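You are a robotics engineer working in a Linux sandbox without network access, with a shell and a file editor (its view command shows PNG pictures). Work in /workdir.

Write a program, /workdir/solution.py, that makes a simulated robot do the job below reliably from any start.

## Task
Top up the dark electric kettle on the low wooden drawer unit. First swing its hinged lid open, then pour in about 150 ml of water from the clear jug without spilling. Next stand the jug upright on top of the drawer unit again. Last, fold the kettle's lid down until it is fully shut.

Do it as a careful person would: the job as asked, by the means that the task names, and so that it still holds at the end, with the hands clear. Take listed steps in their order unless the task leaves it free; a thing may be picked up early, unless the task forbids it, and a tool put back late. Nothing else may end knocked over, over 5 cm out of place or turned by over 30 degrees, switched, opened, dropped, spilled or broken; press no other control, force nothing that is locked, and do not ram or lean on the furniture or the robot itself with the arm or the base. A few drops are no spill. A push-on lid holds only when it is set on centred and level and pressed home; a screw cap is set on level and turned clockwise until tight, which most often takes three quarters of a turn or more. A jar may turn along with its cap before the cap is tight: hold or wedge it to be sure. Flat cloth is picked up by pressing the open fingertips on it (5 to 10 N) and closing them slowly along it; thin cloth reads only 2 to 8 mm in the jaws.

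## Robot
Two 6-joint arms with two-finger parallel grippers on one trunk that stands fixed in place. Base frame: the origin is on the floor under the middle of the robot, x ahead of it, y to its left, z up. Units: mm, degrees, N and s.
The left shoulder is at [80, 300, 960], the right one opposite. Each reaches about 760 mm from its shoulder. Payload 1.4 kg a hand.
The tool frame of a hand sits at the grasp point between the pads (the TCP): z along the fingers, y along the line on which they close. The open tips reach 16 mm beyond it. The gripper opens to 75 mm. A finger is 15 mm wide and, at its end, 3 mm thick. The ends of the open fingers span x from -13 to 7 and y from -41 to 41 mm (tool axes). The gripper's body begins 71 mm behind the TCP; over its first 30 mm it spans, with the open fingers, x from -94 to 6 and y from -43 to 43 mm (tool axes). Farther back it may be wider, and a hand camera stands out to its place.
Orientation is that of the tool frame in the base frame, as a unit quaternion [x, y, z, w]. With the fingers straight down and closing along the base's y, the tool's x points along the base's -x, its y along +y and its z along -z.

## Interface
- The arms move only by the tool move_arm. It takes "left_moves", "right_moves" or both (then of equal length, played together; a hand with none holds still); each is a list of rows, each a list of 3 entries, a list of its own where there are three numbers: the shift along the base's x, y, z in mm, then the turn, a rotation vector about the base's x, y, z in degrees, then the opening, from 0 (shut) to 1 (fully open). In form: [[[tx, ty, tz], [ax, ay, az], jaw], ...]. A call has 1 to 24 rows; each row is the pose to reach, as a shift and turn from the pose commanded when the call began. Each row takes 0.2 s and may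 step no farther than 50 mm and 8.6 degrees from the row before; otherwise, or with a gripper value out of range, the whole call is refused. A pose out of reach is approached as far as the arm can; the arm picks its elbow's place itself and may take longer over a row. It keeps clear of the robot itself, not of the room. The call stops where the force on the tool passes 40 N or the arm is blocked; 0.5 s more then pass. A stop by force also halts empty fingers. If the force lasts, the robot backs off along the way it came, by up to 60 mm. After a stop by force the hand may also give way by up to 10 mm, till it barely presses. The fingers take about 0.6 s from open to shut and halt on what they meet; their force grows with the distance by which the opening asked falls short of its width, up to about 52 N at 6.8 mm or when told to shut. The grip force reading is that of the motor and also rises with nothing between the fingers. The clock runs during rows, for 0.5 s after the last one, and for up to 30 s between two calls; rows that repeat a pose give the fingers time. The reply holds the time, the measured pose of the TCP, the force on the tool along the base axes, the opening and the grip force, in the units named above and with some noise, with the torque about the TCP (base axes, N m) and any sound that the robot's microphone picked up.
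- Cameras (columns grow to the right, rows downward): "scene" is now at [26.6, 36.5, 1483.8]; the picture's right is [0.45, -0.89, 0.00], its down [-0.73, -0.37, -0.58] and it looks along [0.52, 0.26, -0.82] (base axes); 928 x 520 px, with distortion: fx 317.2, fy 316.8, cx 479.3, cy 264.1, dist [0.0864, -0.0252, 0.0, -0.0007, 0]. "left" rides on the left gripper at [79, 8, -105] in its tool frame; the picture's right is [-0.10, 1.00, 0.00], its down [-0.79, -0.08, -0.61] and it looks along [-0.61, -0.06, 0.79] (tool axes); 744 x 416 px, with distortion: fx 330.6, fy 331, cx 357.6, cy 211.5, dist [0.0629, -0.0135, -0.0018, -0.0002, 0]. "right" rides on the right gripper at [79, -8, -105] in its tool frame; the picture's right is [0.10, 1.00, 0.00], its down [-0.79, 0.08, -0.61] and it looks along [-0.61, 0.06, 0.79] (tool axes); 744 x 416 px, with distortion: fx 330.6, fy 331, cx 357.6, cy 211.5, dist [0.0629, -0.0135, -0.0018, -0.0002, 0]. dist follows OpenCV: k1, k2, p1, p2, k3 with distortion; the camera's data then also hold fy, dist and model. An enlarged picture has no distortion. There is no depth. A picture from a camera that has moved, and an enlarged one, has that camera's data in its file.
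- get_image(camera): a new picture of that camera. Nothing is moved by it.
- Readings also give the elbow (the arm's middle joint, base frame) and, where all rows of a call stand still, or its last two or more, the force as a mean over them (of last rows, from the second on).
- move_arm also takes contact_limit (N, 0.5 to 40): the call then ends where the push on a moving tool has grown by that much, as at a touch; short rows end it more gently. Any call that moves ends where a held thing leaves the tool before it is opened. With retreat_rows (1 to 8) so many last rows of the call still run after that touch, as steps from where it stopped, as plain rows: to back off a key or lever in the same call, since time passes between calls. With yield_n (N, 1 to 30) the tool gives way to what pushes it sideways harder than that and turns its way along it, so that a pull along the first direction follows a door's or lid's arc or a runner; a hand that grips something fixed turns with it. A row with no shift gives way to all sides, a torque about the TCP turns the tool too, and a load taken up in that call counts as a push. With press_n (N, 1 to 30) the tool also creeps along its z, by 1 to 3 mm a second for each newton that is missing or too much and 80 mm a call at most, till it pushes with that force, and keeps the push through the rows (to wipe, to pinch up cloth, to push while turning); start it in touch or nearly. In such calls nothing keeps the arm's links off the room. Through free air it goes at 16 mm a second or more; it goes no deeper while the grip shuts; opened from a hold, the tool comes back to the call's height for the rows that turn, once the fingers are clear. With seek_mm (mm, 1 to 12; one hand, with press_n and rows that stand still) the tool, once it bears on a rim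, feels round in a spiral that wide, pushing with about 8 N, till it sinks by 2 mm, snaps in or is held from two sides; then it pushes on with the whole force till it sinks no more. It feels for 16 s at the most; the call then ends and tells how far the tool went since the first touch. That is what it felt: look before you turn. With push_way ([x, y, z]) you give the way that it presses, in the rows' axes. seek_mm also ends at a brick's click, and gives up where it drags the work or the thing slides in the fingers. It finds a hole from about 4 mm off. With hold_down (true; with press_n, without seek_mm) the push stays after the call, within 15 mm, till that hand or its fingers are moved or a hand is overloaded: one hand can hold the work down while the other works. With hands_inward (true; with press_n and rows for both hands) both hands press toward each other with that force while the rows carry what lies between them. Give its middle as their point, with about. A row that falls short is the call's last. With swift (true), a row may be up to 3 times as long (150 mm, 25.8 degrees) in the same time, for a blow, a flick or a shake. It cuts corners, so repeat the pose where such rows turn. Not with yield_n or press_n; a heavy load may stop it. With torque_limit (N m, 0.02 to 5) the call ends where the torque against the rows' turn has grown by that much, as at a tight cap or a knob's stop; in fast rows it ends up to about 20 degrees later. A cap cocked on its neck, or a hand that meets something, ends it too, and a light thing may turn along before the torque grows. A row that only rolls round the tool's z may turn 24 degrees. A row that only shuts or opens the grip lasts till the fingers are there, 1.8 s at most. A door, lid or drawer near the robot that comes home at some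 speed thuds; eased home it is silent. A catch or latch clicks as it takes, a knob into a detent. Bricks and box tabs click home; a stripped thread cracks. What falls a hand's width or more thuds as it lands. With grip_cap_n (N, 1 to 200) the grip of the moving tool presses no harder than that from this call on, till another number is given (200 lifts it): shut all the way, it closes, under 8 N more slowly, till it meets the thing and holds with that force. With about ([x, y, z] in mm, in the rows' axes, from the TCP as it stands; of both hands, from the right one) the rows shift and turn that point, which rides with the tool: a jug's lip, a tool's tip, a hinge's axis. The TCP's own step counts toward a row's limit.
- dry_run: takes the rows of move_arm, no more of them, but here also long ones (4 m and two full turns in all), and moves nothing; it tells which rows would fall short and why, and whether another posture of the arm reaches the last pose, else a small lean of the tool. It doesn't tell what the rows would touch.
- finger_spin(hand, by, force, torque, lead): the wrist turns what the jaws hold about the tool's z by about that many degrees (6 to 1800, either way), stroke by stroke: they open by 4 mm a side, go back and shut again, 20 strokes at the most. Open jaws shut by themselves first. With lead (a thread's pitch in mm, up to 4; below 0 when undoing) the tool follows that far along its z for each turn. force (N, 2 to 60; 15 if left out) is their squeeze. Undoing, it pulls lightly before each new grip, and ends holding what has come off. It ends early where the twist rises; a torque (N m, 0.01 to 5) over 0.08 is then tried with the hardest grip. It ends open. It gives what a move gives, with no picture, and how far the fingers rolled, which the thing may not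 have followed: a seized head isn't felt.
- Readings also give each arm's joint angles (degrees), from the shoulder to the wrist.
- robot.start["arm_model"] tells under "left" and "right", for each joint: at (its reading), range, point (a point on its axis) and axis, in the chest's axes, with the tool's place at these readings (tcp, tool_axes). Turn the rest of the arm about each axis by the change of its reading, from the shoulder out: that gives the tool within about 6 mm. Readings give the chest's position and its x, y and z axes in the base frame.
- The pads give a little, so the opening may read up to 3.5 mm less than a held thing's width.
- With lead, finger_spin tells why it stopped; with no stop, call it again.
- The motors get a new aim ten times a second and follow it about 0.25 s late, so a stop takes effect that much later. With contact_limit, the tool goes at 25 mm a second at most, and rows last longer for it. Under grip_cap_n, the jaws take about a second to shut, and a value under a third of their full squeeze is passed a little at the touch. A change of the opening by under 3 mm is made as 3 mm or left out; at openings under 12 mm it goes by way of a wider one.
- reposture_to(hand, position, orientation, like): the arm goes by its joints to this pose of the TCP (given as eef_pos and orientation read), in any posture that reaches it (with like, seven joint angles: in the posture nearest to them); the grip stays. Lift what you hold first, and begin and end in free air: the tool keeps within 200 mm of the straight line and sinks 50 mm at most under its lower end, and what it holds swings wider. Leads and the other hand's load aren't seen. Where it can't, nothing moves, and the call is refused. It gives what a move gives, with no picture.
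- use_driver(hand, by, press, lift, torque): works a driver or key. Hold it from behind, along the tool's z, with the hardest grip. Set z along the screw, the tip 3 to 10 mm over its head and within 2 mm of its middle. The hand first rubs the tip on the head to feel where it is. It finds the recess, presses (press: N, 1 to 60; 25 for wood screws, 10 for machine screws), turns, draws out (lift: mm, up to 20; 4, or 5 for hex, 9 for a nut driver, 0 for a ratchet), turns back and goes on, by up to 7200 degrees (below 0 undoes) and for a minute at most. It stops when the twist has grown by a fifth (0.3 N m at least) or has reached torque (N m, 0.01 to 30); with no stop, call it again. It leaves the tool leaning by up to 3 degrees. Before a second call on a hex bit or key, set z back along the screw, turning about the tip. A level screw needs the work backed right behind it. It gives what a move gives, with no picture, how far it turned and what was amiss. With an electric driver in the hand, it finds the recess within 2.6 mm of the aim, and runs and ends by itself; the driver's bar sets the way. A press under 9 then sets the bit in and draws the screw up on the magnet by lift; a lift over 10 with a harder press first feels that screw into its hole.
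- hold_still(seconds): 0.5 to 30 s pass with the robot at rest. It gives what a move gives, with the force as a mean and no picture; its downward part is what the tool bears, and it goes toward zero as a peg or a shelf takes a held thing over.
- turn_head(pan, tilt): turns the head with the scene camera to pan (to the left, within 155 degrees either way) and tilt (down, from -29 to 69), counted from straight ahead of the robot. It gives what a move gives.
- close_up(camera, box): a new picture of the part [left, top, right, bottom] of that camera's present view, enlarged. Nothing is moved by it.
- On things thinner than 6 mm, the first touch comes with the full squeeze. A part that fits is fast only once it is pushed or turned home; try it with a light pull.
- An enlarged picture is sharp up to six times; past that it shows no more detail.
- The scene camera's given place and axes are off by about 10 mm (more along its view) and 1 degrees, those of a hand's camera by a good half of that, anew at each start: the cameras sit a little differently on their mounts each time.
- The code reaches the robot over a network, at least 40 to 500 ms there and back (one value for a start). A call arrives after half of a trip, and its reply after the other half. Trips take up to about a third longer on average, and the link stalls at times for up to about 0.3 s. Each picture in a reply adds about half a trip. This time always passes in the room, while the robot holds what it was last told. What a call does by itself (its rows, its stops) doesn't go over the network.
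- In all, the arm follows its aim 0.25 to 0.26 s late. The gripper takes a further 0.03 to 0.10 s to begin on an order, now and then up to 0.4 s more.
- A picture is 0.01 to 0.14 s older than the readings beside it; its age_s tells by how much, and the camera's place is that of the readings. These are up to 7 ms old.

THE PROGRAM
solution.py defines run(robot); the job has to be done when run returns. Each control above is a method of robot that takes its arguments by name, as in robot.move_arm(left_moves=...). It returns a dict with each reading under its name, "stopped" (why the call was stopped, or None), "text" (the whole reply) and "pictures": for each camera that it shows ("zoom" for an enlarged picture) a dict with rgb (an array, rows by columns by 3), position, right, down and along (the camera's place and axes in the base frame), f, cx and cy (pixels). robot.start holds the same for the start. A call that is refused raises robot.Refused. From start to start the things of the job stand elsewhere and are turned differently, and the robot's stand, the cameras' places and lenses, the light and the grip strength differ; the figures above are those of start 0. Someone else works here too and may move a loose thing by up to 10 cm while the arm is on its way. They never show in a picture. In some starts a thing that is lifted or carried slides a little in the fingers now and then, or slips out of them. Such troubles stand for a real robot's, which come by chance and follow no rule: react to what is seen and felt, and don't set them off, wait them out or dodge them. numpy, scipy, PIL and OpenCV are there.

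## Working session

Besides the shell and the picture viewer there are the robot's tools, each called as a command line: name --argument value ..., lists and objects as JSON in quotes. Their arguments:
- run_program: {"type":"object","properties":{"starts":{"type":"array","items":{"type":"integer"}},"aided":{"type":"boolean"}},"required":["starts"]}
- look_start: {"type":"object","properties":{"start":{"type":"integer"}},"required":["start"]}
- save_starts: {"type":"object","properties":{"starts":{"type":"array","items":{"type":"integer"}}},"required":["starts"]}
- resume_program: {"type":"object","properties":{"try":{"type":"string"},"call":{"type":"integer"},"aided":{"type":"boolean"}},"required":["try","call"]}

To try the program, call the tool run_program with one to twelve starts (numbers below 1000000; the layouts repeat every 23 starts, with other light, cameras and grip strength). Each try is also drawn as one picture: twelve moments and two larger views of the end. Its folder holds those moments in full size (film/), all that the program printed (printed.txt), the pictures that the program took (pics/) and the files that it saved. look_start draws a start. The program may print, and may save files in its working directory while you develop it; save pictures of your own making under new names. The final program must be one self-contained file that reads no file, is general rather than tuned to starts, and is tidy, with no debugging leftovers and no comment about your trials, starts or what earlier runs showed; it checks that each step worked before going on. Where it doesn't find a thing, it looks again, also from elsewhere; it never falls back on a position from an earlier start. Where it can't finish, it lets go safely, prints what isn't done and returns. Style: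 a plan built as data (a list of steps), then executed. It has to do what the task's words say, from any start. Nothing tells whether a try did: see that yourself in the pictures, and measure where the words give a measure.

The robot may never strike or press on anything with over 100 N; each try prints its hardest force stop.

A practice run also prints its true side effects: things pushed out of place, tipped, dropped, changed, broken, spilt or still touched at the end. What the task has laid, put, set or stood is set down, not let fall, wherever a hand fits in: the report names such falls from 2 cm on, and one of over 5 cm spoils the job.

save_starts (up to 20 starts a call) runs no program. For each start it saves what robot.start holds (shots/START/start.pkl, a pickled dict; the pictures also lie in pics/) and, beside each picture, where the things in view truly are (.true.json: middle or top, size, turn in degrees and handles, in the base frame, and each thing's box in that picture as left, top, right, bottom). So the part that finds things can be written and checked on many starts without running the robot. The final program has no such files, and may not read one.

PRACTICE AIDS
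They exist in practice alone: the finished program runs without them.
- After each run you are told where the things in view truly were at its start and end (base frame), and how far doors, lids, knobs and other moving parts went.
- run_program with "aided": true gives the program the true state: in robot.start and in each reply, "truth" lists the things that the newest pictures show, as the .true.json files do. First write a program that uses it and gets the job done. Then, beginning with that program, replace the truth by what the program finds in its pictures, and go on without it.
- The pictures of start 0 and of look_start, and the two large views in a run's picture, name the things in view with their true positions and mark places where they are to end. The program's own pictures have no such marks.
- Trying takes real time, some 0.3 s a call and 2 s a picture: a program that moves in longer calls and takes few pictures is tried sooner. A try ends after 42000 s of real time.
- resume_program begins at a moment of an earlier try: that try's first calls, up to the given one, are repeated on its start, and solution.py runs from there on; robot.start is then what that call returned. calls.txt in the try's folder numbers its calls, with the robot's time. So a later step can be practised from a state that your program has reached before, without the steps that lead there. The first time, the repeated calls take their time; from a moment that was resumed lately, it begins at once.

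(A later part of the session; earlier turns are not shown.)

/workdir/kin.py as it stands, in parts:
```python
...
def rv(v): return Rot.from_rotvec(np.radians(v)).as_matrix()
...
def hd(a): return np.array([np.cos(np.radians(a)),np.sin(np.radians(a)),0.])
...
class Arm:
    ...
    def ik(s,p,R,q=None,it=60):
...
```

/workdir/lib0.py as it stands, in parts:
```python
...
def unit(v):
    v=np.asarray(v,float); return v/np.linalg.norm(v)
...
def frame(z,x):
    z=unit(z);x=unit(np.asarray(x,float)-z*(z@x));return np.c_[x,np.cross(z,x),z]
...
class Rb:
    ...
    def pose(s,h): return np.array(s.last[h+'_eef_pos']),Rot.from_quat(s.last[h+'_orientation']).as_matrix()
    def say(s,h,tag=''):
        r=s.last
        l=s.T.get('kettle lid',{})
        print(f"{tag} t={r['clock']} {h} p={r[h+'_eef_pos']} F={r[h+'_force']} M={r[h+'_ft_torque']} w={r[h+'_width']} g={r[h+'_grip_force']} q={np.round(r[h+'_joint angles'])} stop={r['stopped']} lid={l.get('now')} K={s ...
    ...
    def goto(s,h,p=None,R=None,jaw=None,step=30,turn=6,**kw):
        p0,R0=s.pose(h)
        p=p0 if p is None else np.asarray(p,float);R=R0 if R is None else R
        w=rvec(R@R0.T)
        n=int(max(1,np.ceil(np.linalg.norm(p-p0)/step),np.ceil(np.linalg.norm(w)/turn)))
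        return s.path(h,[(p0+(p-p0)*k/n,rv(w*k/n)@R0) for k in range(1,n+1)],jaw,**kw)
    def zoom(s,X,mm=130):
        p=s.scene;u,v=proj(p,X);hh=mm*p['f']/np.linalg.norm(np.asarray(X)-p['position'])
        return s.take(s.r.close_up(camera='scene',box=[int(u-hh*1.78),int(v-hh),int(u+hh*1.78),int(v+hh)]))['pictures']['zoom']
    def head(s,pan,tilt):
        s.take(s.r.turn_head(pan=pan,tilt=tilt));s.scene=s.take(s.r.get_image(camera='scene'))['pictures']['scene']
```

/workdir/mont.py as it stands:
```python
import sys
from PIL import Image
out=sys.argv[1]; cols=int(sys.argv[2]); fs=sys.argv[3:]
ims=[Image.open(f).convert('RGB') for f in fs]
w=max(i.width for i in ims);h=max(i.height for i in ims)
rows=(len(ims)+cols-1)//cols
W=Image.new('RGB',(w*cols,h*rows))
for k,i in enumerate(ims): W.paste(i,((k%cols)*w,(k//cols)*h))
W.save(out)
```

run_program --starts '[0]' --aided true

```text
start 0: the program ran to its end; ended at 31 s after 27 calls; force stops 0; side effects: none; picture: runs/004_start0/film.png
truly, at the start (base frame, mm): kettle lid middle [533.0, -17.0, 830.0], turned to -0.0 degrees (shut 0.0, open 85.0); water jug middle [382.0, 80.0, 660.0], turned 54.0 degrees; electric kettle middle [551.0, -32.0, 719.0], turned -40.0 degrees; pedestal top top [607.0, 49.0, 600.0], turned -45.0 degrees; tissue pack middle [590.0, 187.0, 761.0], turned -137.0 degrees; tissue pack middle [590.0, 187.0, 726.0], turned -133.0 degrees; tissue pack middle [590.0, 187.0, 691.0], turned -137.0 degrees; tissue pack middle [590.0, 187.0, 656.0], turned -133.0 degrees; cup lid middle [700.0, -403.0, 894.0], turned -135.0 degrees; clear tub middle [598.0, 202.0, 670.0], turned -135.0 degrees; takeaway cup middle [700.0, -403.0, 805.0], turned -135.0 degrees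; tissue pack middle [590.0, 187.0, 621.0], turned -137.0 degrees; small card box middle [757.0, -304.0, 767.0], turned -105.0 degrees; pedestal key middle [550.0, -234.0, 538.0], turned -135.0 degrees; pedestal lock middle [565.0, -222.0, 538.0], turned to 90.0 degrees (shut 0.0, open 90.0); kettle switch middle [617.0, -88.0, 639.0], turned to 0.0 degrees (shut 0.0, open 14.0)
truly, at the end (base frame, mm): kettle lid middle [527.0, -9.0, 834.0], turned to -0.0 degrees (shut 0.0, open 85.0); water jug middle [382.0, 80.0, 660.0], turned 54.0 degrees; electric kettle middle [539.0, -20.0, 722.0], turned -42.0 degrees; pedestal top top [607.0, 49.0, 600.0], turned -45.0 degrees; cup lid middle [700.0, -403.0, 894.0], turned -135.0 degrees; takeaway cup middle [700.0, -403.0, 805.0], turned -135.0 degrees; tissue pack middle [590.0, 187.0, 761.0], turned -137.0 degrees; tissue pack middle [590.0, 187.0, 726.0], turned -133.0 degrees; small card box middle [757.0, -304.0, 767.0], turned -105.0 degrees; pedestal key middle [550.0, -234.0, 538.0], turned -135.0 degrees; tissue pack middle [590.0, 187.0, 691.0], turned -137.0 degrees; pedestal lock middle [565.0, -222.0, 538.0], turned to 90.0 degrees (shut 0.0, open 90.0); kettle switch middle [600.0, -75.0, 636.0], turned to 0.0 degrees (shut 0.0, open 14.0); kettle base middle [532.0, -16.0, 611.0], turned -40.0 degrees; desk lamp head middle [894.0, -188.0, 1045.0], turned to 48.0 degrees (shut 0.0, open 60.0); tissue pack middle [590.0, 187.0, 656.0], turned -133.0 degrees
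truly, parts that move: kettle lid turns from 0 (shut) to 85 (open) degrees: -0 at the start, -0 to 0.1 on the way, -0 at the end; pedestal lock turns from 0 (shut) to 90 (open) degrees: 90 at the start, 90 to 90 on the way, 90 at the end; kettle switch turns from 0 (shut) to 14 (open) degrees: 0 at the start, 0 to 0 on the way, 0 at the end; pedestal top drawer slides from 0 (shut) to 330 (open) mm: 0 at the start, 0 to 0 on the way, 0 at the end; desk lamp head turns from 0 (shut) to 60 (open) degrees: 48 at the start, 48 to 48 on the way, 48 at the end
9.0] J=[[382.0, 80.0, 660.0], 54.0, 0] []
grip t=13.7 left p=[500.2, 6.4, 861.0] F=[-2.1, 0.8, -0.2] M=[-0.03, -0.06, -0.03] w=29.6 g=23.6 q=[33. 40.  0. 82. 24. 86. -6.] stop=None lid=0.0 K=[551.0, -32.0, 719.0] J=[[382.0, 80.0, 660.0], 54.0, 0] []
3 t=14.9 left p=[500.4, 6.6, 861.3] F=[0.2, -0.1, -0.9] M=[0.02, -0.03, -0.03] w=29.6 g=23.2 q=[33. 40.  0. 82. 24. 86. -6.] stop=None lid=0.0 K=[551.0, -32.0, 719.0] J=[[382.0, 80.0, 660.0], 54.0, 0] []
6 t=16.1 left p=[500.3, 6.1, 861.7] F=[-6.2, 4.5, -5.3] M=[0.05, -0.2, -0.06] w=29.6 g=23.0 q=[33. 41.  0. 80. 26. 86. -6.] stop=None lid=0.1 K=[551.0, -32.0, 719.0] J=[[382.0, 80.0, 660.0], 54.0, 0] []
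10 t=17.5 left p=[499.6, 6.1, 863.2] F=[-5.3, 4.5, -8.4] M=[-0.12, -0.15, -0.14] w=29.6 g=23.1 q=[33. 41.  0. 79. 27. 86. -6.] stop=None lid=0.1 K=[550.0, -31.0, 720.0] J=[[382.0, 80.0, 660.0], 54.0, 0] []
15 t=19.3 left p=[501.8, 5.8, 866.4] F=[-1.5, 0.8, -11.0] M=[0.02, -0.02, -0.11] w=29.6 g=23.6 q=[33. 43.  0. 75. 32. 87. -5.] stop=None lid=0.1 K=[548.0, -29.0, 720.0] J=[[382.0, 80.0, 660.0], 54.0, 0] []
20 t=21.5 left p=[501.8, 4.2, 881.9] F=[4.5, -1.9, -10.5] M=[0.15, 0.17, -0.05] w=29.6 g=23.5 q=[33. 43.  0. 70. 37. 87. -5.] stop=None lid=0.1 K=[533.0, -16.0, 727.0] J=[[382.0, 80.0, 660.0], 54.0, 0] []
25 t=23.3 left p=[512.0, -3.2, 887.5] F=[-8.2, 5.7, -13.3] M=[0.08, 0.12, 0.04] w=29.6 g=23.4 q=[33. 44.  0. 67. 36. 86. -5.] stop=None lid=0.1 K=[536.0, -18.0, 730.0] J=[[382.0, 80.0, 660.0], 54.0, 0] []
30 t=25.1 left p=[527.5, -15.2, 905.6] F=[2.2, 0.3, -12.4] M=[0.16, 0.18, -0.08] w=29.6 g=22.6 q=[33. 47.  0. 60. 39. 86. -5.] stop=None lid=0.1 K=[552.0, -30.0, 747.0] J=[[382.0, 80.0, 660.0], 54.0, 0] []
35 t=26.3 left p=[531.6, -18.2, 916.7] F=[-8.5, 5.9, -14.6] M=[0.02, 0.04, -0.01] w=29.6 g=23.5 q=[33. 48.  0. 56. 42. 86. -5.] stop=None lid=0.1 K=[557.0, -34.0, 759.0] J=[[382.0, 80.0, 660.0], 54.0, 0] []
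 t=27.4 left p=[562.2, -40.9, 990.5] F=[5.2, -3.1, 0.3] M=[0.04, 0.04, 0.05] w=60.6 g=0.0 q=[34. 44.  0. 53. 34. 86. -5.] stop=None lid=-0.0 K=[539.0, -20.0, 722.0] J=[[382.0, 80.0, 660.0], 54.0, 0] []
 t=28.4 left p=[523.2, -13.2, 1025.2] F=[7.1, -5.9, 3.1] M=[0.03, 0.07, 0.04] w=60.6 g=0.0 q=[33. 30.  0. 68. 32. 86. -6.] stop=None lid=-0.0 K=[539.0, -20.0, 722.0] J=[[382.0, 80.0, 660.0], 54.0, 0] []
 t=31.0 left p=[523.2, -13.1, 1024.8] F=[3.7, -3.0, 1.2] M=[0.04, 0.08, 0.04] w=60.6 g=0.1 q=[33. 30.  0. 68. 32. 86. -6.] stop=None lid=-0.0 K=[539.0, -20.0, 722.0] J=[[382.0, 80.0, 660.0], 54.0, 0] []
```

```bash
cd /workdir; head -42 runs/004_start0/printed.txt | cut -c1-250; ls runs/004_start0/pics | grep png | tr '\n' ' '; python3 mont.py pics/a.png 2 $(ls runs/004_start0/pics/*zoom*.png)
```

```text
[ 0.8 -0.6  0. ]
 t=2.8 left p=[397.3, 299.0, 948.8] F=[-0.5, 0.4, -2.6] M=[0.0, -0.04, -0.01] w=75.1 g=0.0 q=[ 0. 25.  0. 81. 74. 90. -0.] stop=None lid=-0.0 K=[551.0, -32.0, 719.0] J=[[382.0, 80.0, 660.0], 54.0, 0] []
 t=5.4 left p=[484.1, 25.3, 920.6] F=[1.3, -0.1, 0.9] M=[0.03, 0.12, 0.08] w=60.0 g=0.0 q=[32. 30.  0. 84. 31. 86. -6.] stop=None lid=-0.0 K=[551.0, -32.0, 719.0] J=[[382.0, 80.0, 660.0], 54.0, 0] []
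clock: 5.4
left_eef_pos: [484.1, 25.3, 920.6]
left_orientation: [0.321, 0.897, -0.104, 0.286]
left_force: [1.3, -0.1, 0.9]
left_ft_torque: [0.03, 0.12, 0.08]
left_width: 60.0
left_grip_force: 0.0
left_joint angles: [32.0, 30.5, 0.0, 83.6, 30.6, 85.6, -6.0]
left_elbow: [191.0, 218.0, 1186.9]
right_eef_pos: [396.6, -303.6, 884.2]
right_orientation: [0.001, 1.0, -0.004, 0.0]
right_force: [0.1, 0.4, 0.7]
right_ft_torque: [-0.03, 0.02, 0.01]
right_width: 75.1
right_grip_force: 0.1
right_joint angles: [-0.4, 26.8, 0.0, 93.4, 59.8, 90.4, -0.3]
right_elbow: [198.9, -300.9, 1196.0]
left joints allow a turn about the tool's z of: [110.0, -120.0]
chest position: [-0.1, 0.0, 959.9]
chest axes: [[1.0, 0.0, 0.0], [0.0, 1.0, 0.0], [0.0, 0.0, 1.0]]
head pan, tilt: [-0.1, 55.0] dict_keys([])
 t=6.2 left p=[486.5, 22.5, 913.0] F=[-5.3, 3.4, -1.0] M=[-0.04, 0.04, 0.04] w=60.0 g=0.0 q=[32. 32.  0. 83. 30. 86. -6.] stop=None lid=-0.0 K=[551.0, -32.0, 719.0] J=[[382.0, 80.0, 660.0], 54.0, 0] []
 t=7.4 left p=[501.3, 10.5, 879.7] F=[-8.7, 5.7, -1.1] M=[-0.04, 0.0, -0.01] w=60.0 g=0.1 q=[32. 38.  0. 81. 26. 86. -6.] stop=None lid=-0.0 K=[551.0, -32.0, 719.0] J=[[382.0, 80.0, 660.0], 54.0, 0] []
 t=8.2 left p=[502.3, 8.5, 880.6] F=[-6.4, 5.3, 0.0] M=[-0.1, 0.04, 0.01] w=60.0 g=0.0 q=[32. 38.  0. 81. 26. 86. -6.] stop=None lid=-0.0 K=[551.0, -32.0, 719.0] J=[[382.0, 80.0, 660.0], 54.0, 0] []
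touch t=10.8 left p=[502.6, 8.1, 856.6] F=[-3.3, 2.3, -1.1] M=[-0.05, -0.04, 0.0] w=60.0 g=0.2 q=[33. 40.  0. 83. 21. 86. -6.] stop=stopped in row 9 (left hand): the force on the tool changed by as much as was asked; the commanded pose now lies on th
clock: 10.8
left_eef_pos: [502.6, 8.1, 856.6]
left_orientation: [0.325, 0.895, -0.104, 0.287]
left_force: [-3.3, 2.3, -1.1]
left_ft_torque: [-0.05, -0.04, 0.0]
left_width: 60.0
left_grip_force: 0.2
left_joint angles: [32.6, 39.9, 0.0, 83.4, 21.4, 85.7, -6.0]
left_elbow: [220.2, 198.0, 1162.3]
right_eef_pos: [396.6, -303.7, 884.2]
right_orientation: [0.001, 1.0, -0.004, 0.0]
right_force: [-0.1, 0.1, 0.1]
right_ft_torque: [0.03, 0.02, -0.01]
right_width: 75.1
000_left.png 000_right.png 000_scene.png 002_scene.png 006_zoom.png 010_zoom.png 012_zoom.png 016_zoom.png 027_zoom.png 032_zoom.png 
```

View /workdir/pics/a.png

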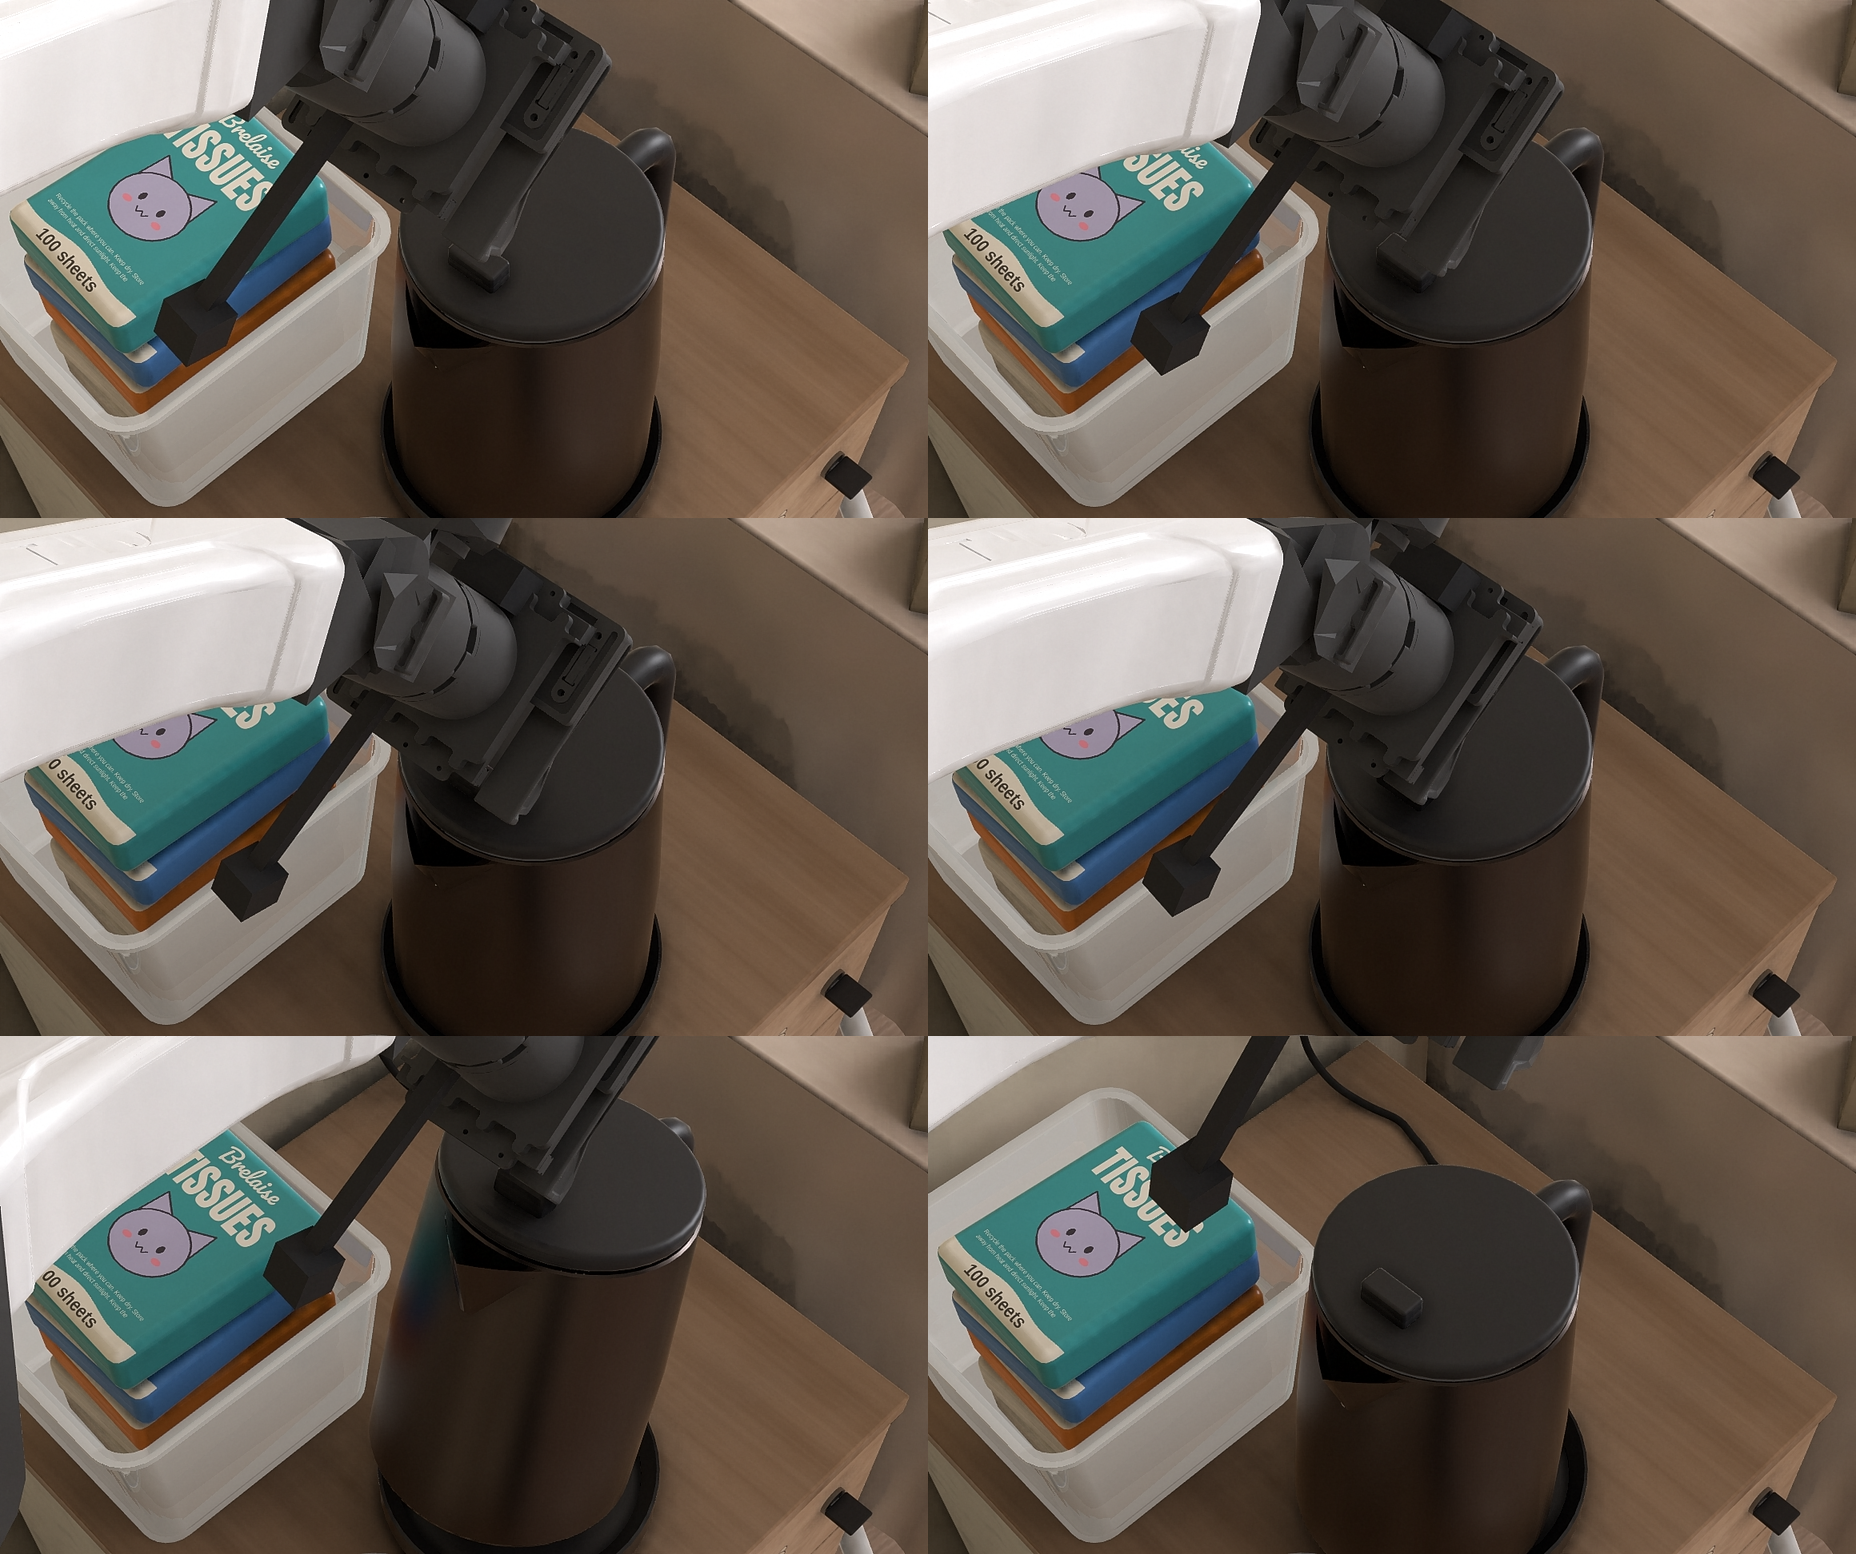

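```bash
cd /workdir; cat >> lib0.py <<'E'
def cam_pose(h,C,at):
    "tool pose that puts the hand camera at C looking at a point, tool x downward"
    a=unit(np.asarray(at,float)-C);s=1 if h=='left' else -1
    Rc=frame([-0.61,-0.06*s,0.79],[0.79,0.08*s,0.61])
    Rw=frame(a,-Z);R=Rw@Rc.T
    return np.asarray(C,float)-R@np.array([79,8*s,-105]),R
E
cat > e2.py <<'E'
def run(robot):
    b=Rb(robot);b.head(0,55)
    L=b.T['kettle lid'];kn=np.array(L['handles'][0]);pv=np.array(L['pivot']);ax=unit(L['axis']);c=np.array(L['centre'])
    J=np.array(b.T['water jug']['centre'])
    h='right'
    for C,at in ((c-ax*260+Z*10,c-Z*30),(c-ax*260-np.cross(ax,Z)*60+Z*10,kn-Z*30),(np.array([330,-180,760]),J),(np.array([400,-190,760]),J)):
        p,R=cam_pose(h,C,at)
        b.goto(h,p,R);b.goto(h,p,R);b.say(h)
        robot.get_image(camera=h)
        robot.close_up(camera=h,box=[200,110,520,290])
E
cat lib0.py e2.py > solution.py
```

```text
(no output)
```

run_program --starts '[0]' --aided true

```text
start 0: the program ran to its end; ended at 13 s after 18 calls; force stops 0; side effects: none; picture: runs/005_start0/film.png
truly, at the start (base frame, mm): kettle lid middle [533.0, -17.0, 830.0], turned to -0.0 degrees (shut 0.0, open 85.0); water jug middle [382.0, 80.0, 660.0], turned 54.0 degrees; electric kettle middle [551.0, -32.0, 719.0], turned -40.0 degrees; pedestal top top [607.0, 49.0, 600.0], turned -45.0 degrees; tissue pack middle [590.0, 187.0, 761.0], turned -137.0 degrees; tissue pack middle [590.0, 187.0, 726.0], turned -133.0 degrees; tissue pack middle [590.0, 187.0, 691.0], turned -137.0 degrees; tissue pack middle [590.0, 187.0, 656.0], turned -133.0 degrees; cup lid middle [700.0, -403.0, 894.0], turned -135.0 degrees; clear tub middle [598.0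, 202.0, 670.0], turned -135.0 degrees; takeaway cup middle [700.0, -403.0, 805.0], turned -135.0 degrees; tissue pack middle [590.0, 187.0, 621.0], turned -137.0 degrees; small card box middle [757.0, -304.0, 767.0], turned -105.0 degrees; pedestal key middle [550.0, -234.0, 538.0], turned -135.0 degrees; pedestal lock middle [565.0, -222.0, 538.0], turned to 90.0 degrees (shut 0.0, open 90.0); kettle switch middle [617.0, -88.0, 639.0], turned to 0.0 degrees (shut 0.0, open 14.0)
truly, at the end (base frame, mm): kettle lid middle [533.0, -17.0, 830.0], turned to -0.0 degrees (shut 0.0, open 85.0); water jug middle [382.0, 80.0, 660.0], turned 54.0 degrees; electric kettle middle [551.0, -32.0, 719.0], turned -40.0 degrees; pedestal top top [607.0, 49.0, 600.0], turned -45.0 degrees; kettle base middle [534.0, -18.0, 611.0], turned -40.0 degrees; tissue pack middle [590.0, 187.0, 761.0], turned -137.0 degrees; tissue pack middle [590.0, 187.0, 726.0], turned -133.0 degrees; pedestal top drawer middle [553.0, -5.0, 488.0], slid to 0.0 (shut 0.0, open 330.0); pedestal key middle [550.0, -234.0, 538.0], turned -135.0 degrees; tissue pack middle [590.0, 187.0, 691.0], turned -137.0 degrees; tissue pack middle [590.0, 187.0, 656.0], turned -133.0 degrees; clear tub middle [598.0, 202.0, 670.0], turned -135.0 degrees; tissue pack middle [590.0, 187.0, 621.0], turned -137.0 degrees; pedestal middle drawer middle [555.0, -4.0, 354.0], slid to 0.0 (shut 0.0, open 330.0); kettle base cord middle [777.0, 14.0, 615.0]; small card box middle [757.0, -304.0, 767.0], turned -105.0 degrees
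truly, parts that move: kettle lid turns from 0 (shut) to 85 (open) degrees: -0 at the start, -0 to -0 on the way, -0 at the end; pedestal lock turns from 0 (shut) to 90 (open) degrees: 90 at the start, 90 to 90 on the way, 90 at the end; kettle switch turns from 0 (shut) to 14 (open) degrees: 0 at the start, 0 to 0 on the way, 0 at the end; pedestal top drawer slides from 0 (shut) to 330 (open) mm: 0 at the start, 0 to 0 on the way, 0 at the end; pedestal middle drawer slides from 0 (shut) to 330 (open) mm: 0 at the start, 0 to 0 on the way, 0 at the end
 t=5.2 right p=[450.3, -116.4, 817.7] F=[1.0, -0.7, 1.4] M=[-0.04, 0.1, -0.01] w=75.1 g=0.1 q=[ 19.  25.   0. 122.  -6.  69. -18.] stop=None lid=-0.0 K=[551.0, -32.0, 719.0] J=[[382.0, 80.0, 660.0], 54.0, 0] []
 t=7.2 right p=[409.2, -83.9, 822.5] F=[2.7, 0.7, -4.0] M=[0.02, -0.03, 0.03] w=75.1 g=0.1 q=[ 27.  19.   0. 133. -16.  76.  -8.] stop=None lid=-0.0 K=[551.0, -32.0, 719.0] J=[[382.0, 80.0, 660.0], 54.0, 0] []
 t=10.1 right p=[352.5, -60.3, 710.7] F=[-1.4, -1.7, 1.9] M=[0.0, 0.0, -0.01] w=75.1 g=0.1 q=[ 34.  40.   0. 124.  -7.  68. -35.] stop=None lid=-0.0 K=[551.0, -32.0, 719.0] J=[[382.0, 80.0, 660.0], 54.0, 0] []
 t=12.4 right p=[393.0, -66.9, 713.0] F=[-1.6, -0.3, 1.6] M=[-0.03, -0.04, -0.01] w=75.1 g=0.1 q=[ 28.  46.   0. 109.  11.  61. -57.] stop=None lid=-0.0 K=[551.0, -32.0, 719.0] J=[[382.0, 80.0, 660.0], 54.0, 0] []
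```

```bash
cd /workdir; D=$(ls -d runs/* | tail -1); echo $D; python3 mont.py pics/a.png 2 $(ls $D/pics/*.png | grep -v -e 000_ -e scene)
```

```text
runs/005_start0
```

View /workdir/pics/a.png

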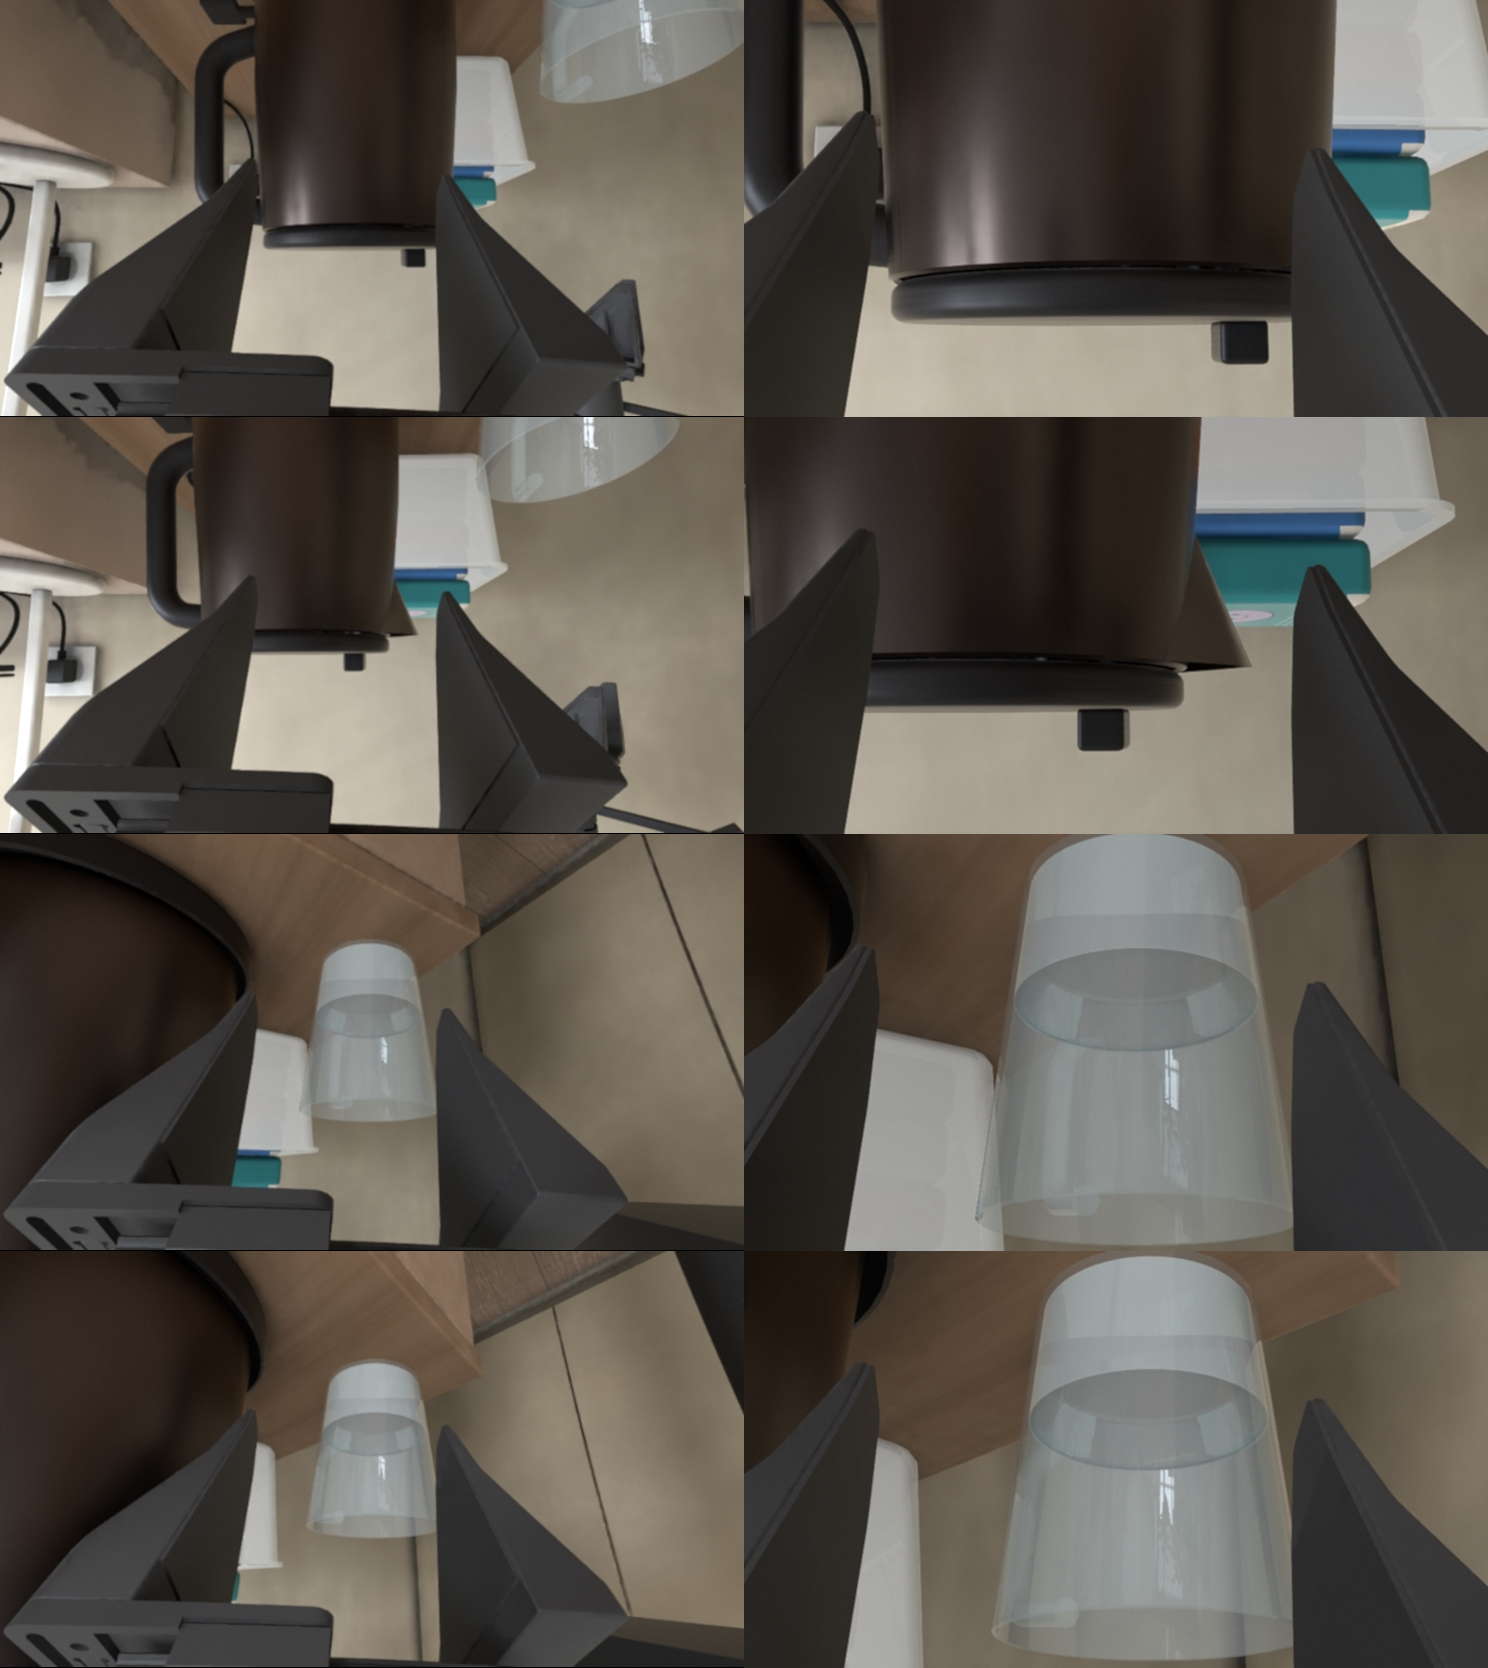

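```bash
cd /workdir; python3 - <<'E'
from kin import *
np.set_printoptions(precision=0,suppress=True)
st=pickle.load(open('shots/0/start.pkl','rb'))
A={s:Arm(st,s) for s in('left','right')}
d=hd(-40);ax=hd(50)
for off in ((0,0,0),(35,35,0),(70,0,0)):
  kn=np.array([501,10,843.])+off;pv=np.array([584,-60,829.])+off
  for beta in (10,20,30,45):
   for yaw in (0,):
    for flip in (1,-1):
     b=np.radians(beta)
     a2=hd(50+yaw)
     R0=frame(a2*np.cos(b)-Z*np.sin(b),-Z*flip)
     p0=kn+Z*(16*np.sin(b)+7*np.cos(b)-6)
     q=None;out=[]
     for a in (0,15,30,45,60,70,78,85):
        R=rv(ax*a)
        q,e=A['right'].ik(pv+R@(p0-pv),R@R0,q if q is not None else np.r_[A['right'].at[:5],0 if flip==1 else 100])
        out.append(round(e))
        if a==0:q0=q
     print(off,beta,flip,out,q0,q)
E
```

```text
(0, 0, 0) 10 1 [0, 0, 0, 0, 0, 0, 0, 0] [ 29.  42. 123. -65.  70.  -4.] [  8.  53.  93. -55.  38.  84.]
(0, 0, 0) 10 -1 [206, 258, 311, 365, 422, 461, 493, 522] [ 26.  64. 119. -82.  67. 118.] [ 13.  69. 100. -78.  42. 118.]
(0, 0, 0) 20 1 [0, 0, 0, 0, 0, 0, 0, 0] [ 30.  37. 118. -44.  71.  -7.] [  7.  58.  82. -46.  27.  82.]
(0, 0, 0) 20 -1 [191, 238, 286, 337, 396, 440, 479, 516] [ 27.  53. 123. -65.  68. 118.] [ 10.  70.  95. -71.  30. 118.]
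(0, 0, 0) 30 1 [0, 0, 0, 0, 0, 0, 0, 0] [ 31.  35. 110. -24.  73. -10.] [  6.  63.  69. -33.  17.  77.]
(0, 0, 0) 30 -1 [179, 217, 255, 298, 352, 399, 447, 499] [ 27.  44. 123. -45.  70. 118.] [  8.  69.  90. -61.  18. 118.]
(0, 0, 0) 45 1 [0, 0, 0, 0, 0, 10, 14, 9] [ 32.  37.  93.   6.  78. -13.] [ 7. 81. 24. 28.  4. 44.]
(0, 0, 0) 45 -1 [165, 187, 206, 223, 240, 252, 264, 268] [ 28.  36. 116. -15.  75. 118.] [  7.  58.  72.  33.   3. 118.]
(35, 35, 0) 10 1 [0, 0, 0, 0, 0, 0, 0, 0] [ 31.  48. 109. -57.  71.  -3.] [ 11.  60.  78. -47.  41.  84.]
(35, 35, 0) 10 -1 [208, 260, 313, 367, 423, 462, 494, 523] [ 28.  67. 106. -72.  69. 118.] [ 16.  74.  87. -69.  46. 118.]
(35, 35, 0) 20 1 [0, 0, 0, 0, 0, 0, 0, 0] [ 32.  44. 104. -37.  73.  -6.] [ 10.  66.  65. -37.  30.  82.]
(35, 35, 0) 20 -1 [194, 241, 290, 342, 400, 444, 482, 517] [ 29.  57. 110. -56.  70. 118.] [ 13.  75.  80. -62.  33. 118.]
(35, 35, 0) 30 1 [0, 0, 0, 0, 0, 0, 0, 0] [ 32.  43.  95. -17.  75.  -9.] [  9.  75.  45. -22.  20.  79.]
(35, 35, 0) 30 -1 [183, 222, 262, 307, 362, 409, 456, 504] [ 29.  50. 110. -38.  72. 118.] [ 11.  76.  74. -53.  21. 118.]
(35, 35, 0) 45 1 [0, 0, 0, 6, 25, 32, 32, 30] [ 34.  48.  75.  13.  78. -12.] [ 9. 87. 17.  6.  6. 66.]
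(35, 35, 0) 45 -1 [170, 194, 215, 237, 262, 287, 320, 387] [ 30.  43. 102.  -9.  76. 118.] [ 10.  68.  68.  -6.   5. 118.]
(70, 0, 0) 10 1 [0, 0, 0, 0, 0, 0, 0, 0] [ 25.  50. 105. -54.  65.  -5.] [  7.  67.  65. -40.  37.  84.]
(70, 0, 0) 10 -1 [203, 255, 308, 363, 420, 460, 493, 522] [ 22.  68. 101. -68.  63. 118.] [ 11.  77.  77. -63.  41. 118.]
(70, 0, 0) 20 1 [0, 0, 0, 0, 0, 0, 0, 0] [ 26.  46. 100. -34.  67.  -9.] [  6.  75.  46. -27.  26.  82.]
(70, 0, 0) 20 -1 [186, 232, 281, 333, 392, 438, 477, 515] [ 23.  59. 105. -52.  64. 118.] [  9.  79.  69. -55.  28. 118.]
(70, 0, 0) 30 1 [0, 0, 0, 0, 0, 0, 5, 11] [ 27.  45.  91. -14.  70. -12.] [  6.  84.  26. -12.  17.  78.]
(70, 0, 0) 30 -1 [171, 209, 248, 291, 345, 394, 444, 497] [ 23.  51. 105. -33.  67. 118.] [  7.  81.  62. -43.  17. 118.]
(70, 0, 0) 45 1 [0, 0, 1, 27, 45, 51, 50, 53] [ 28.  51.  69.  17.  75. -16.] [ 6. 91. 12. -3.  4. 76.]
(70, 0, 0) 45 -1 [154, 176, 195, 212, 228, 238, 244, 270] [ 24.  46.  97.  -4.  72. 118.] [  6.  87.  14.  62.   4. 118.]
```

```bash
cd /workdir; cat > e3.py <<'E'
def run(robot):
    b=Rb(robot);b.head(0,55)
    L=b.T['kettle lid'];kn=np.array(L['handles'][0]);pv=np.array(L['pivot']);ax=unit(L['axis']);c=np.array(L['centre'])
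    d=np.cross(ax,Z)
    h='left'
    th=np.radians(60)
    R=frame(-Z*np.cos(th)+d*np.sin(th),-d)
    tip=np.array([7,0,16.])
    sp=c-d*81;sp[2]=822
    p=sp-R@tip
    b.goto(h,b.pose(h)[0]+[-40,0,50])
    b.goto(h,p+Z*40-d*20,R,jaw=0);b.goto(h,p+Z*25,R);b.goto(h,p+Z*25,R);b.say(h)
    h='right'
    be=np.radians(22)
    Rr=frame(ax*np.cos(be)-Z*np.sin(be),-Z)
    pk=kn+Z*(16*np.sin(be)+7*np.cos(be)-5)
    b.goto(h,pk-ax*70+Z*25,Rr,jaw=0.6);b.goto(h,pk-ax*70+Z*25,Rr);b.say(h)
    b.zoom(kn,100);robot.get_image(camera='right');robot.get_image(camera='left')
    h='left'
    b.goto(h,p-Z*25,R,step=4,contact_limit=8);b.say(h,'touch');print(b.last['stopped'])
    b.zoom(kn,100);robot.get_image(camera='right');robot.get_image(camera='left')
E
cat lib0.py e3.py > solution.py
```

```text
(no output)
```

run_program --starts '[0]' --aided true

```text
start 0: the program ran to its end; ended at 16 s after 15 calls; force stops 0; side effects: kettle is still touched; kettle lid is still touched; picture: runs/006_start0/film.png
truly, at the start (base frame, mm): kettle lid middle [533.0, -17.0, 830.0], turned to -0.0 degrees (shut 0.0, open 85.0); water jug middle [382.0, 80.0, 660.0], turned 54.0 degrees; electric kettle middle [551.0, -32.0, 719.0], turned -40.0 degrees; pedestal top top [607.0, 49.0, 600.0], turned -45.0 degrees; tissue pack middle [590.0, 187.0, 761.0], turned -137.0 degrees; tissue pack middle [590.0, 187.0, 726.0], turned -133.0 degrees; tissue pack middle [590.0, 187.0, 691.0], turned -137.0 degrees; tissue pack middle [590.0, 187.0, 656.0], turned -133.0 degrees; cup lid middle [700.0, -403.0, 894.0], turned -135.0 degrees; clear tub middle [598.0, 202.0, 670.0], turned -135.0 degrees; takeaway cup middle [700.0, -403.0, 805.0], turned -135.0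 degrees; tissue pack middle [590.0, 187.0, 621.0], turned -137.0 degrees; small card box middle [757.0, -304.0, 767.0], turned -105.0 degrees; pedestal key middle [550.0, -234.0, 538.0], turned -135.0 degrees; pedestal lock middle [565.0, -222.0, 538.0], turned to 90.0 degrees (shut 0.0, open 90.0); kettle switch middle [617.0, -88.0, 639.0], turned to 0.0 degrees (shut 0.0, open 14.0)
truly, at the end (base frame, mm): kettle lid middle [533.0, -17.0, 830.0], turned to -0.0 degrees (shut 0.0, open 85.0); water jug middle [382.0, 80.0, 660.0], turned 54.0 degrees; electric kettle middle [551.0, -32.0, 719.0], turned -40.0 degrees; tissue pack middle [590.0, 187.0, 761.0], turned -137.0 degrees; tissue pack middle [590.0, 187.0, 726.0], turned -133.0 degrees; kettle base middle [534.0, -18.0, 611.0], turned -40.0 degrees; clear tub middle [598.0, 202.0, 670.0], turned -135.0 degrees; pedestal top drawer middle [553.0, -5.0, 488.0], slid to 0.0 (shut 0.0, open 330.0); kettle base cord middle [777.0, 14.0, 615.0]; small card box middle [757.0, -304.0, 767.0], turned -105.0 degrees; kettle base plug middle [875.0, 98.0, 720.0], turned -45.0 degrees; cup lid middle [700.0, -403.0, 894.0], turned -135.0 degrees; takeaway cup middle [700.0, -403.0, 805.0], turned -135.0 degrees
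truly, parts that move: kettle lid turns from 0 (shut) to 85 (open) degrees: -0 at the start, -0 to -0 on the way, -0 at the end; pedestal lock turns from 0 (shut) to 90 (open) degrees: 90 at the start, 90 to 90 on the way, 90 at the end; kettle switch turns from 0 (shut) to 14 (open) degrees: 0 at the start, 0 to 0 on the way, 0 at the end; pedestal top drawer slides from 0 (shut) to 330 (open) mm: 0 at the start, 0 to 0 on the way, 0 at the end
 t=7.7 left p=[462.5, 41.6, 860.6] F=[-1.3, 1.6, 0.6] M=[0.03, 0.04, -0.07] w=0.0 g=35.7 q=[ 30.  23.   0. 128. -31.  82.  -5.] stop=None lid=-0.0 K=[551.0, -32.0, 719.0] J=[[382.0, 80.0, 660.0], 54.0, 0] []
 t=11.8 right p=[456.4, -43.6, 875.8] F=[1.2, 0.0, 2.4] M=[-0.01, 0.05, 0.03] w=44.9 g=0.0 q=[ 26.  22.   0. 133. -41.  68. -10.] stop=None lid=-0.0 K=[551.0, -32.0, 719.0] J=[[382.0, 80.0, 660.0], 54.0, 0] []
touch t=15.3 left p=[471.0, 38.1, 835.6] F=[-0.1, 1.3, -0.8] M=[-0.03, -0.03, -0.01] w=0.0 g=35.8 q=[ 30.  29.   0. 129. -40.  82.  -5.] stop=stopped in row 12 (left hand): the force on the tool changed by as much as was asked; the commanded pose now lies on the row's line, as far along as the tool got lid=-0.0 K=[551.0, -32.0, 719.0] J=[[382.0, 80.0, 660.0], 54.0, 0] []
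stopped in row 12 (left hand): the force on the tool changed by as much as was asked; the commanded pose now lies on the row's line, as far along as the tool got
```

```bash
cd /workdir; D=$(ls -d runs/* | tail -1); echo $D; python3 mont.py pics/a.png 2 $(ls $D/pics/*.png | grep -v -e 000_ -e scene | tail -4)
```

```text
runs/006_start0
```

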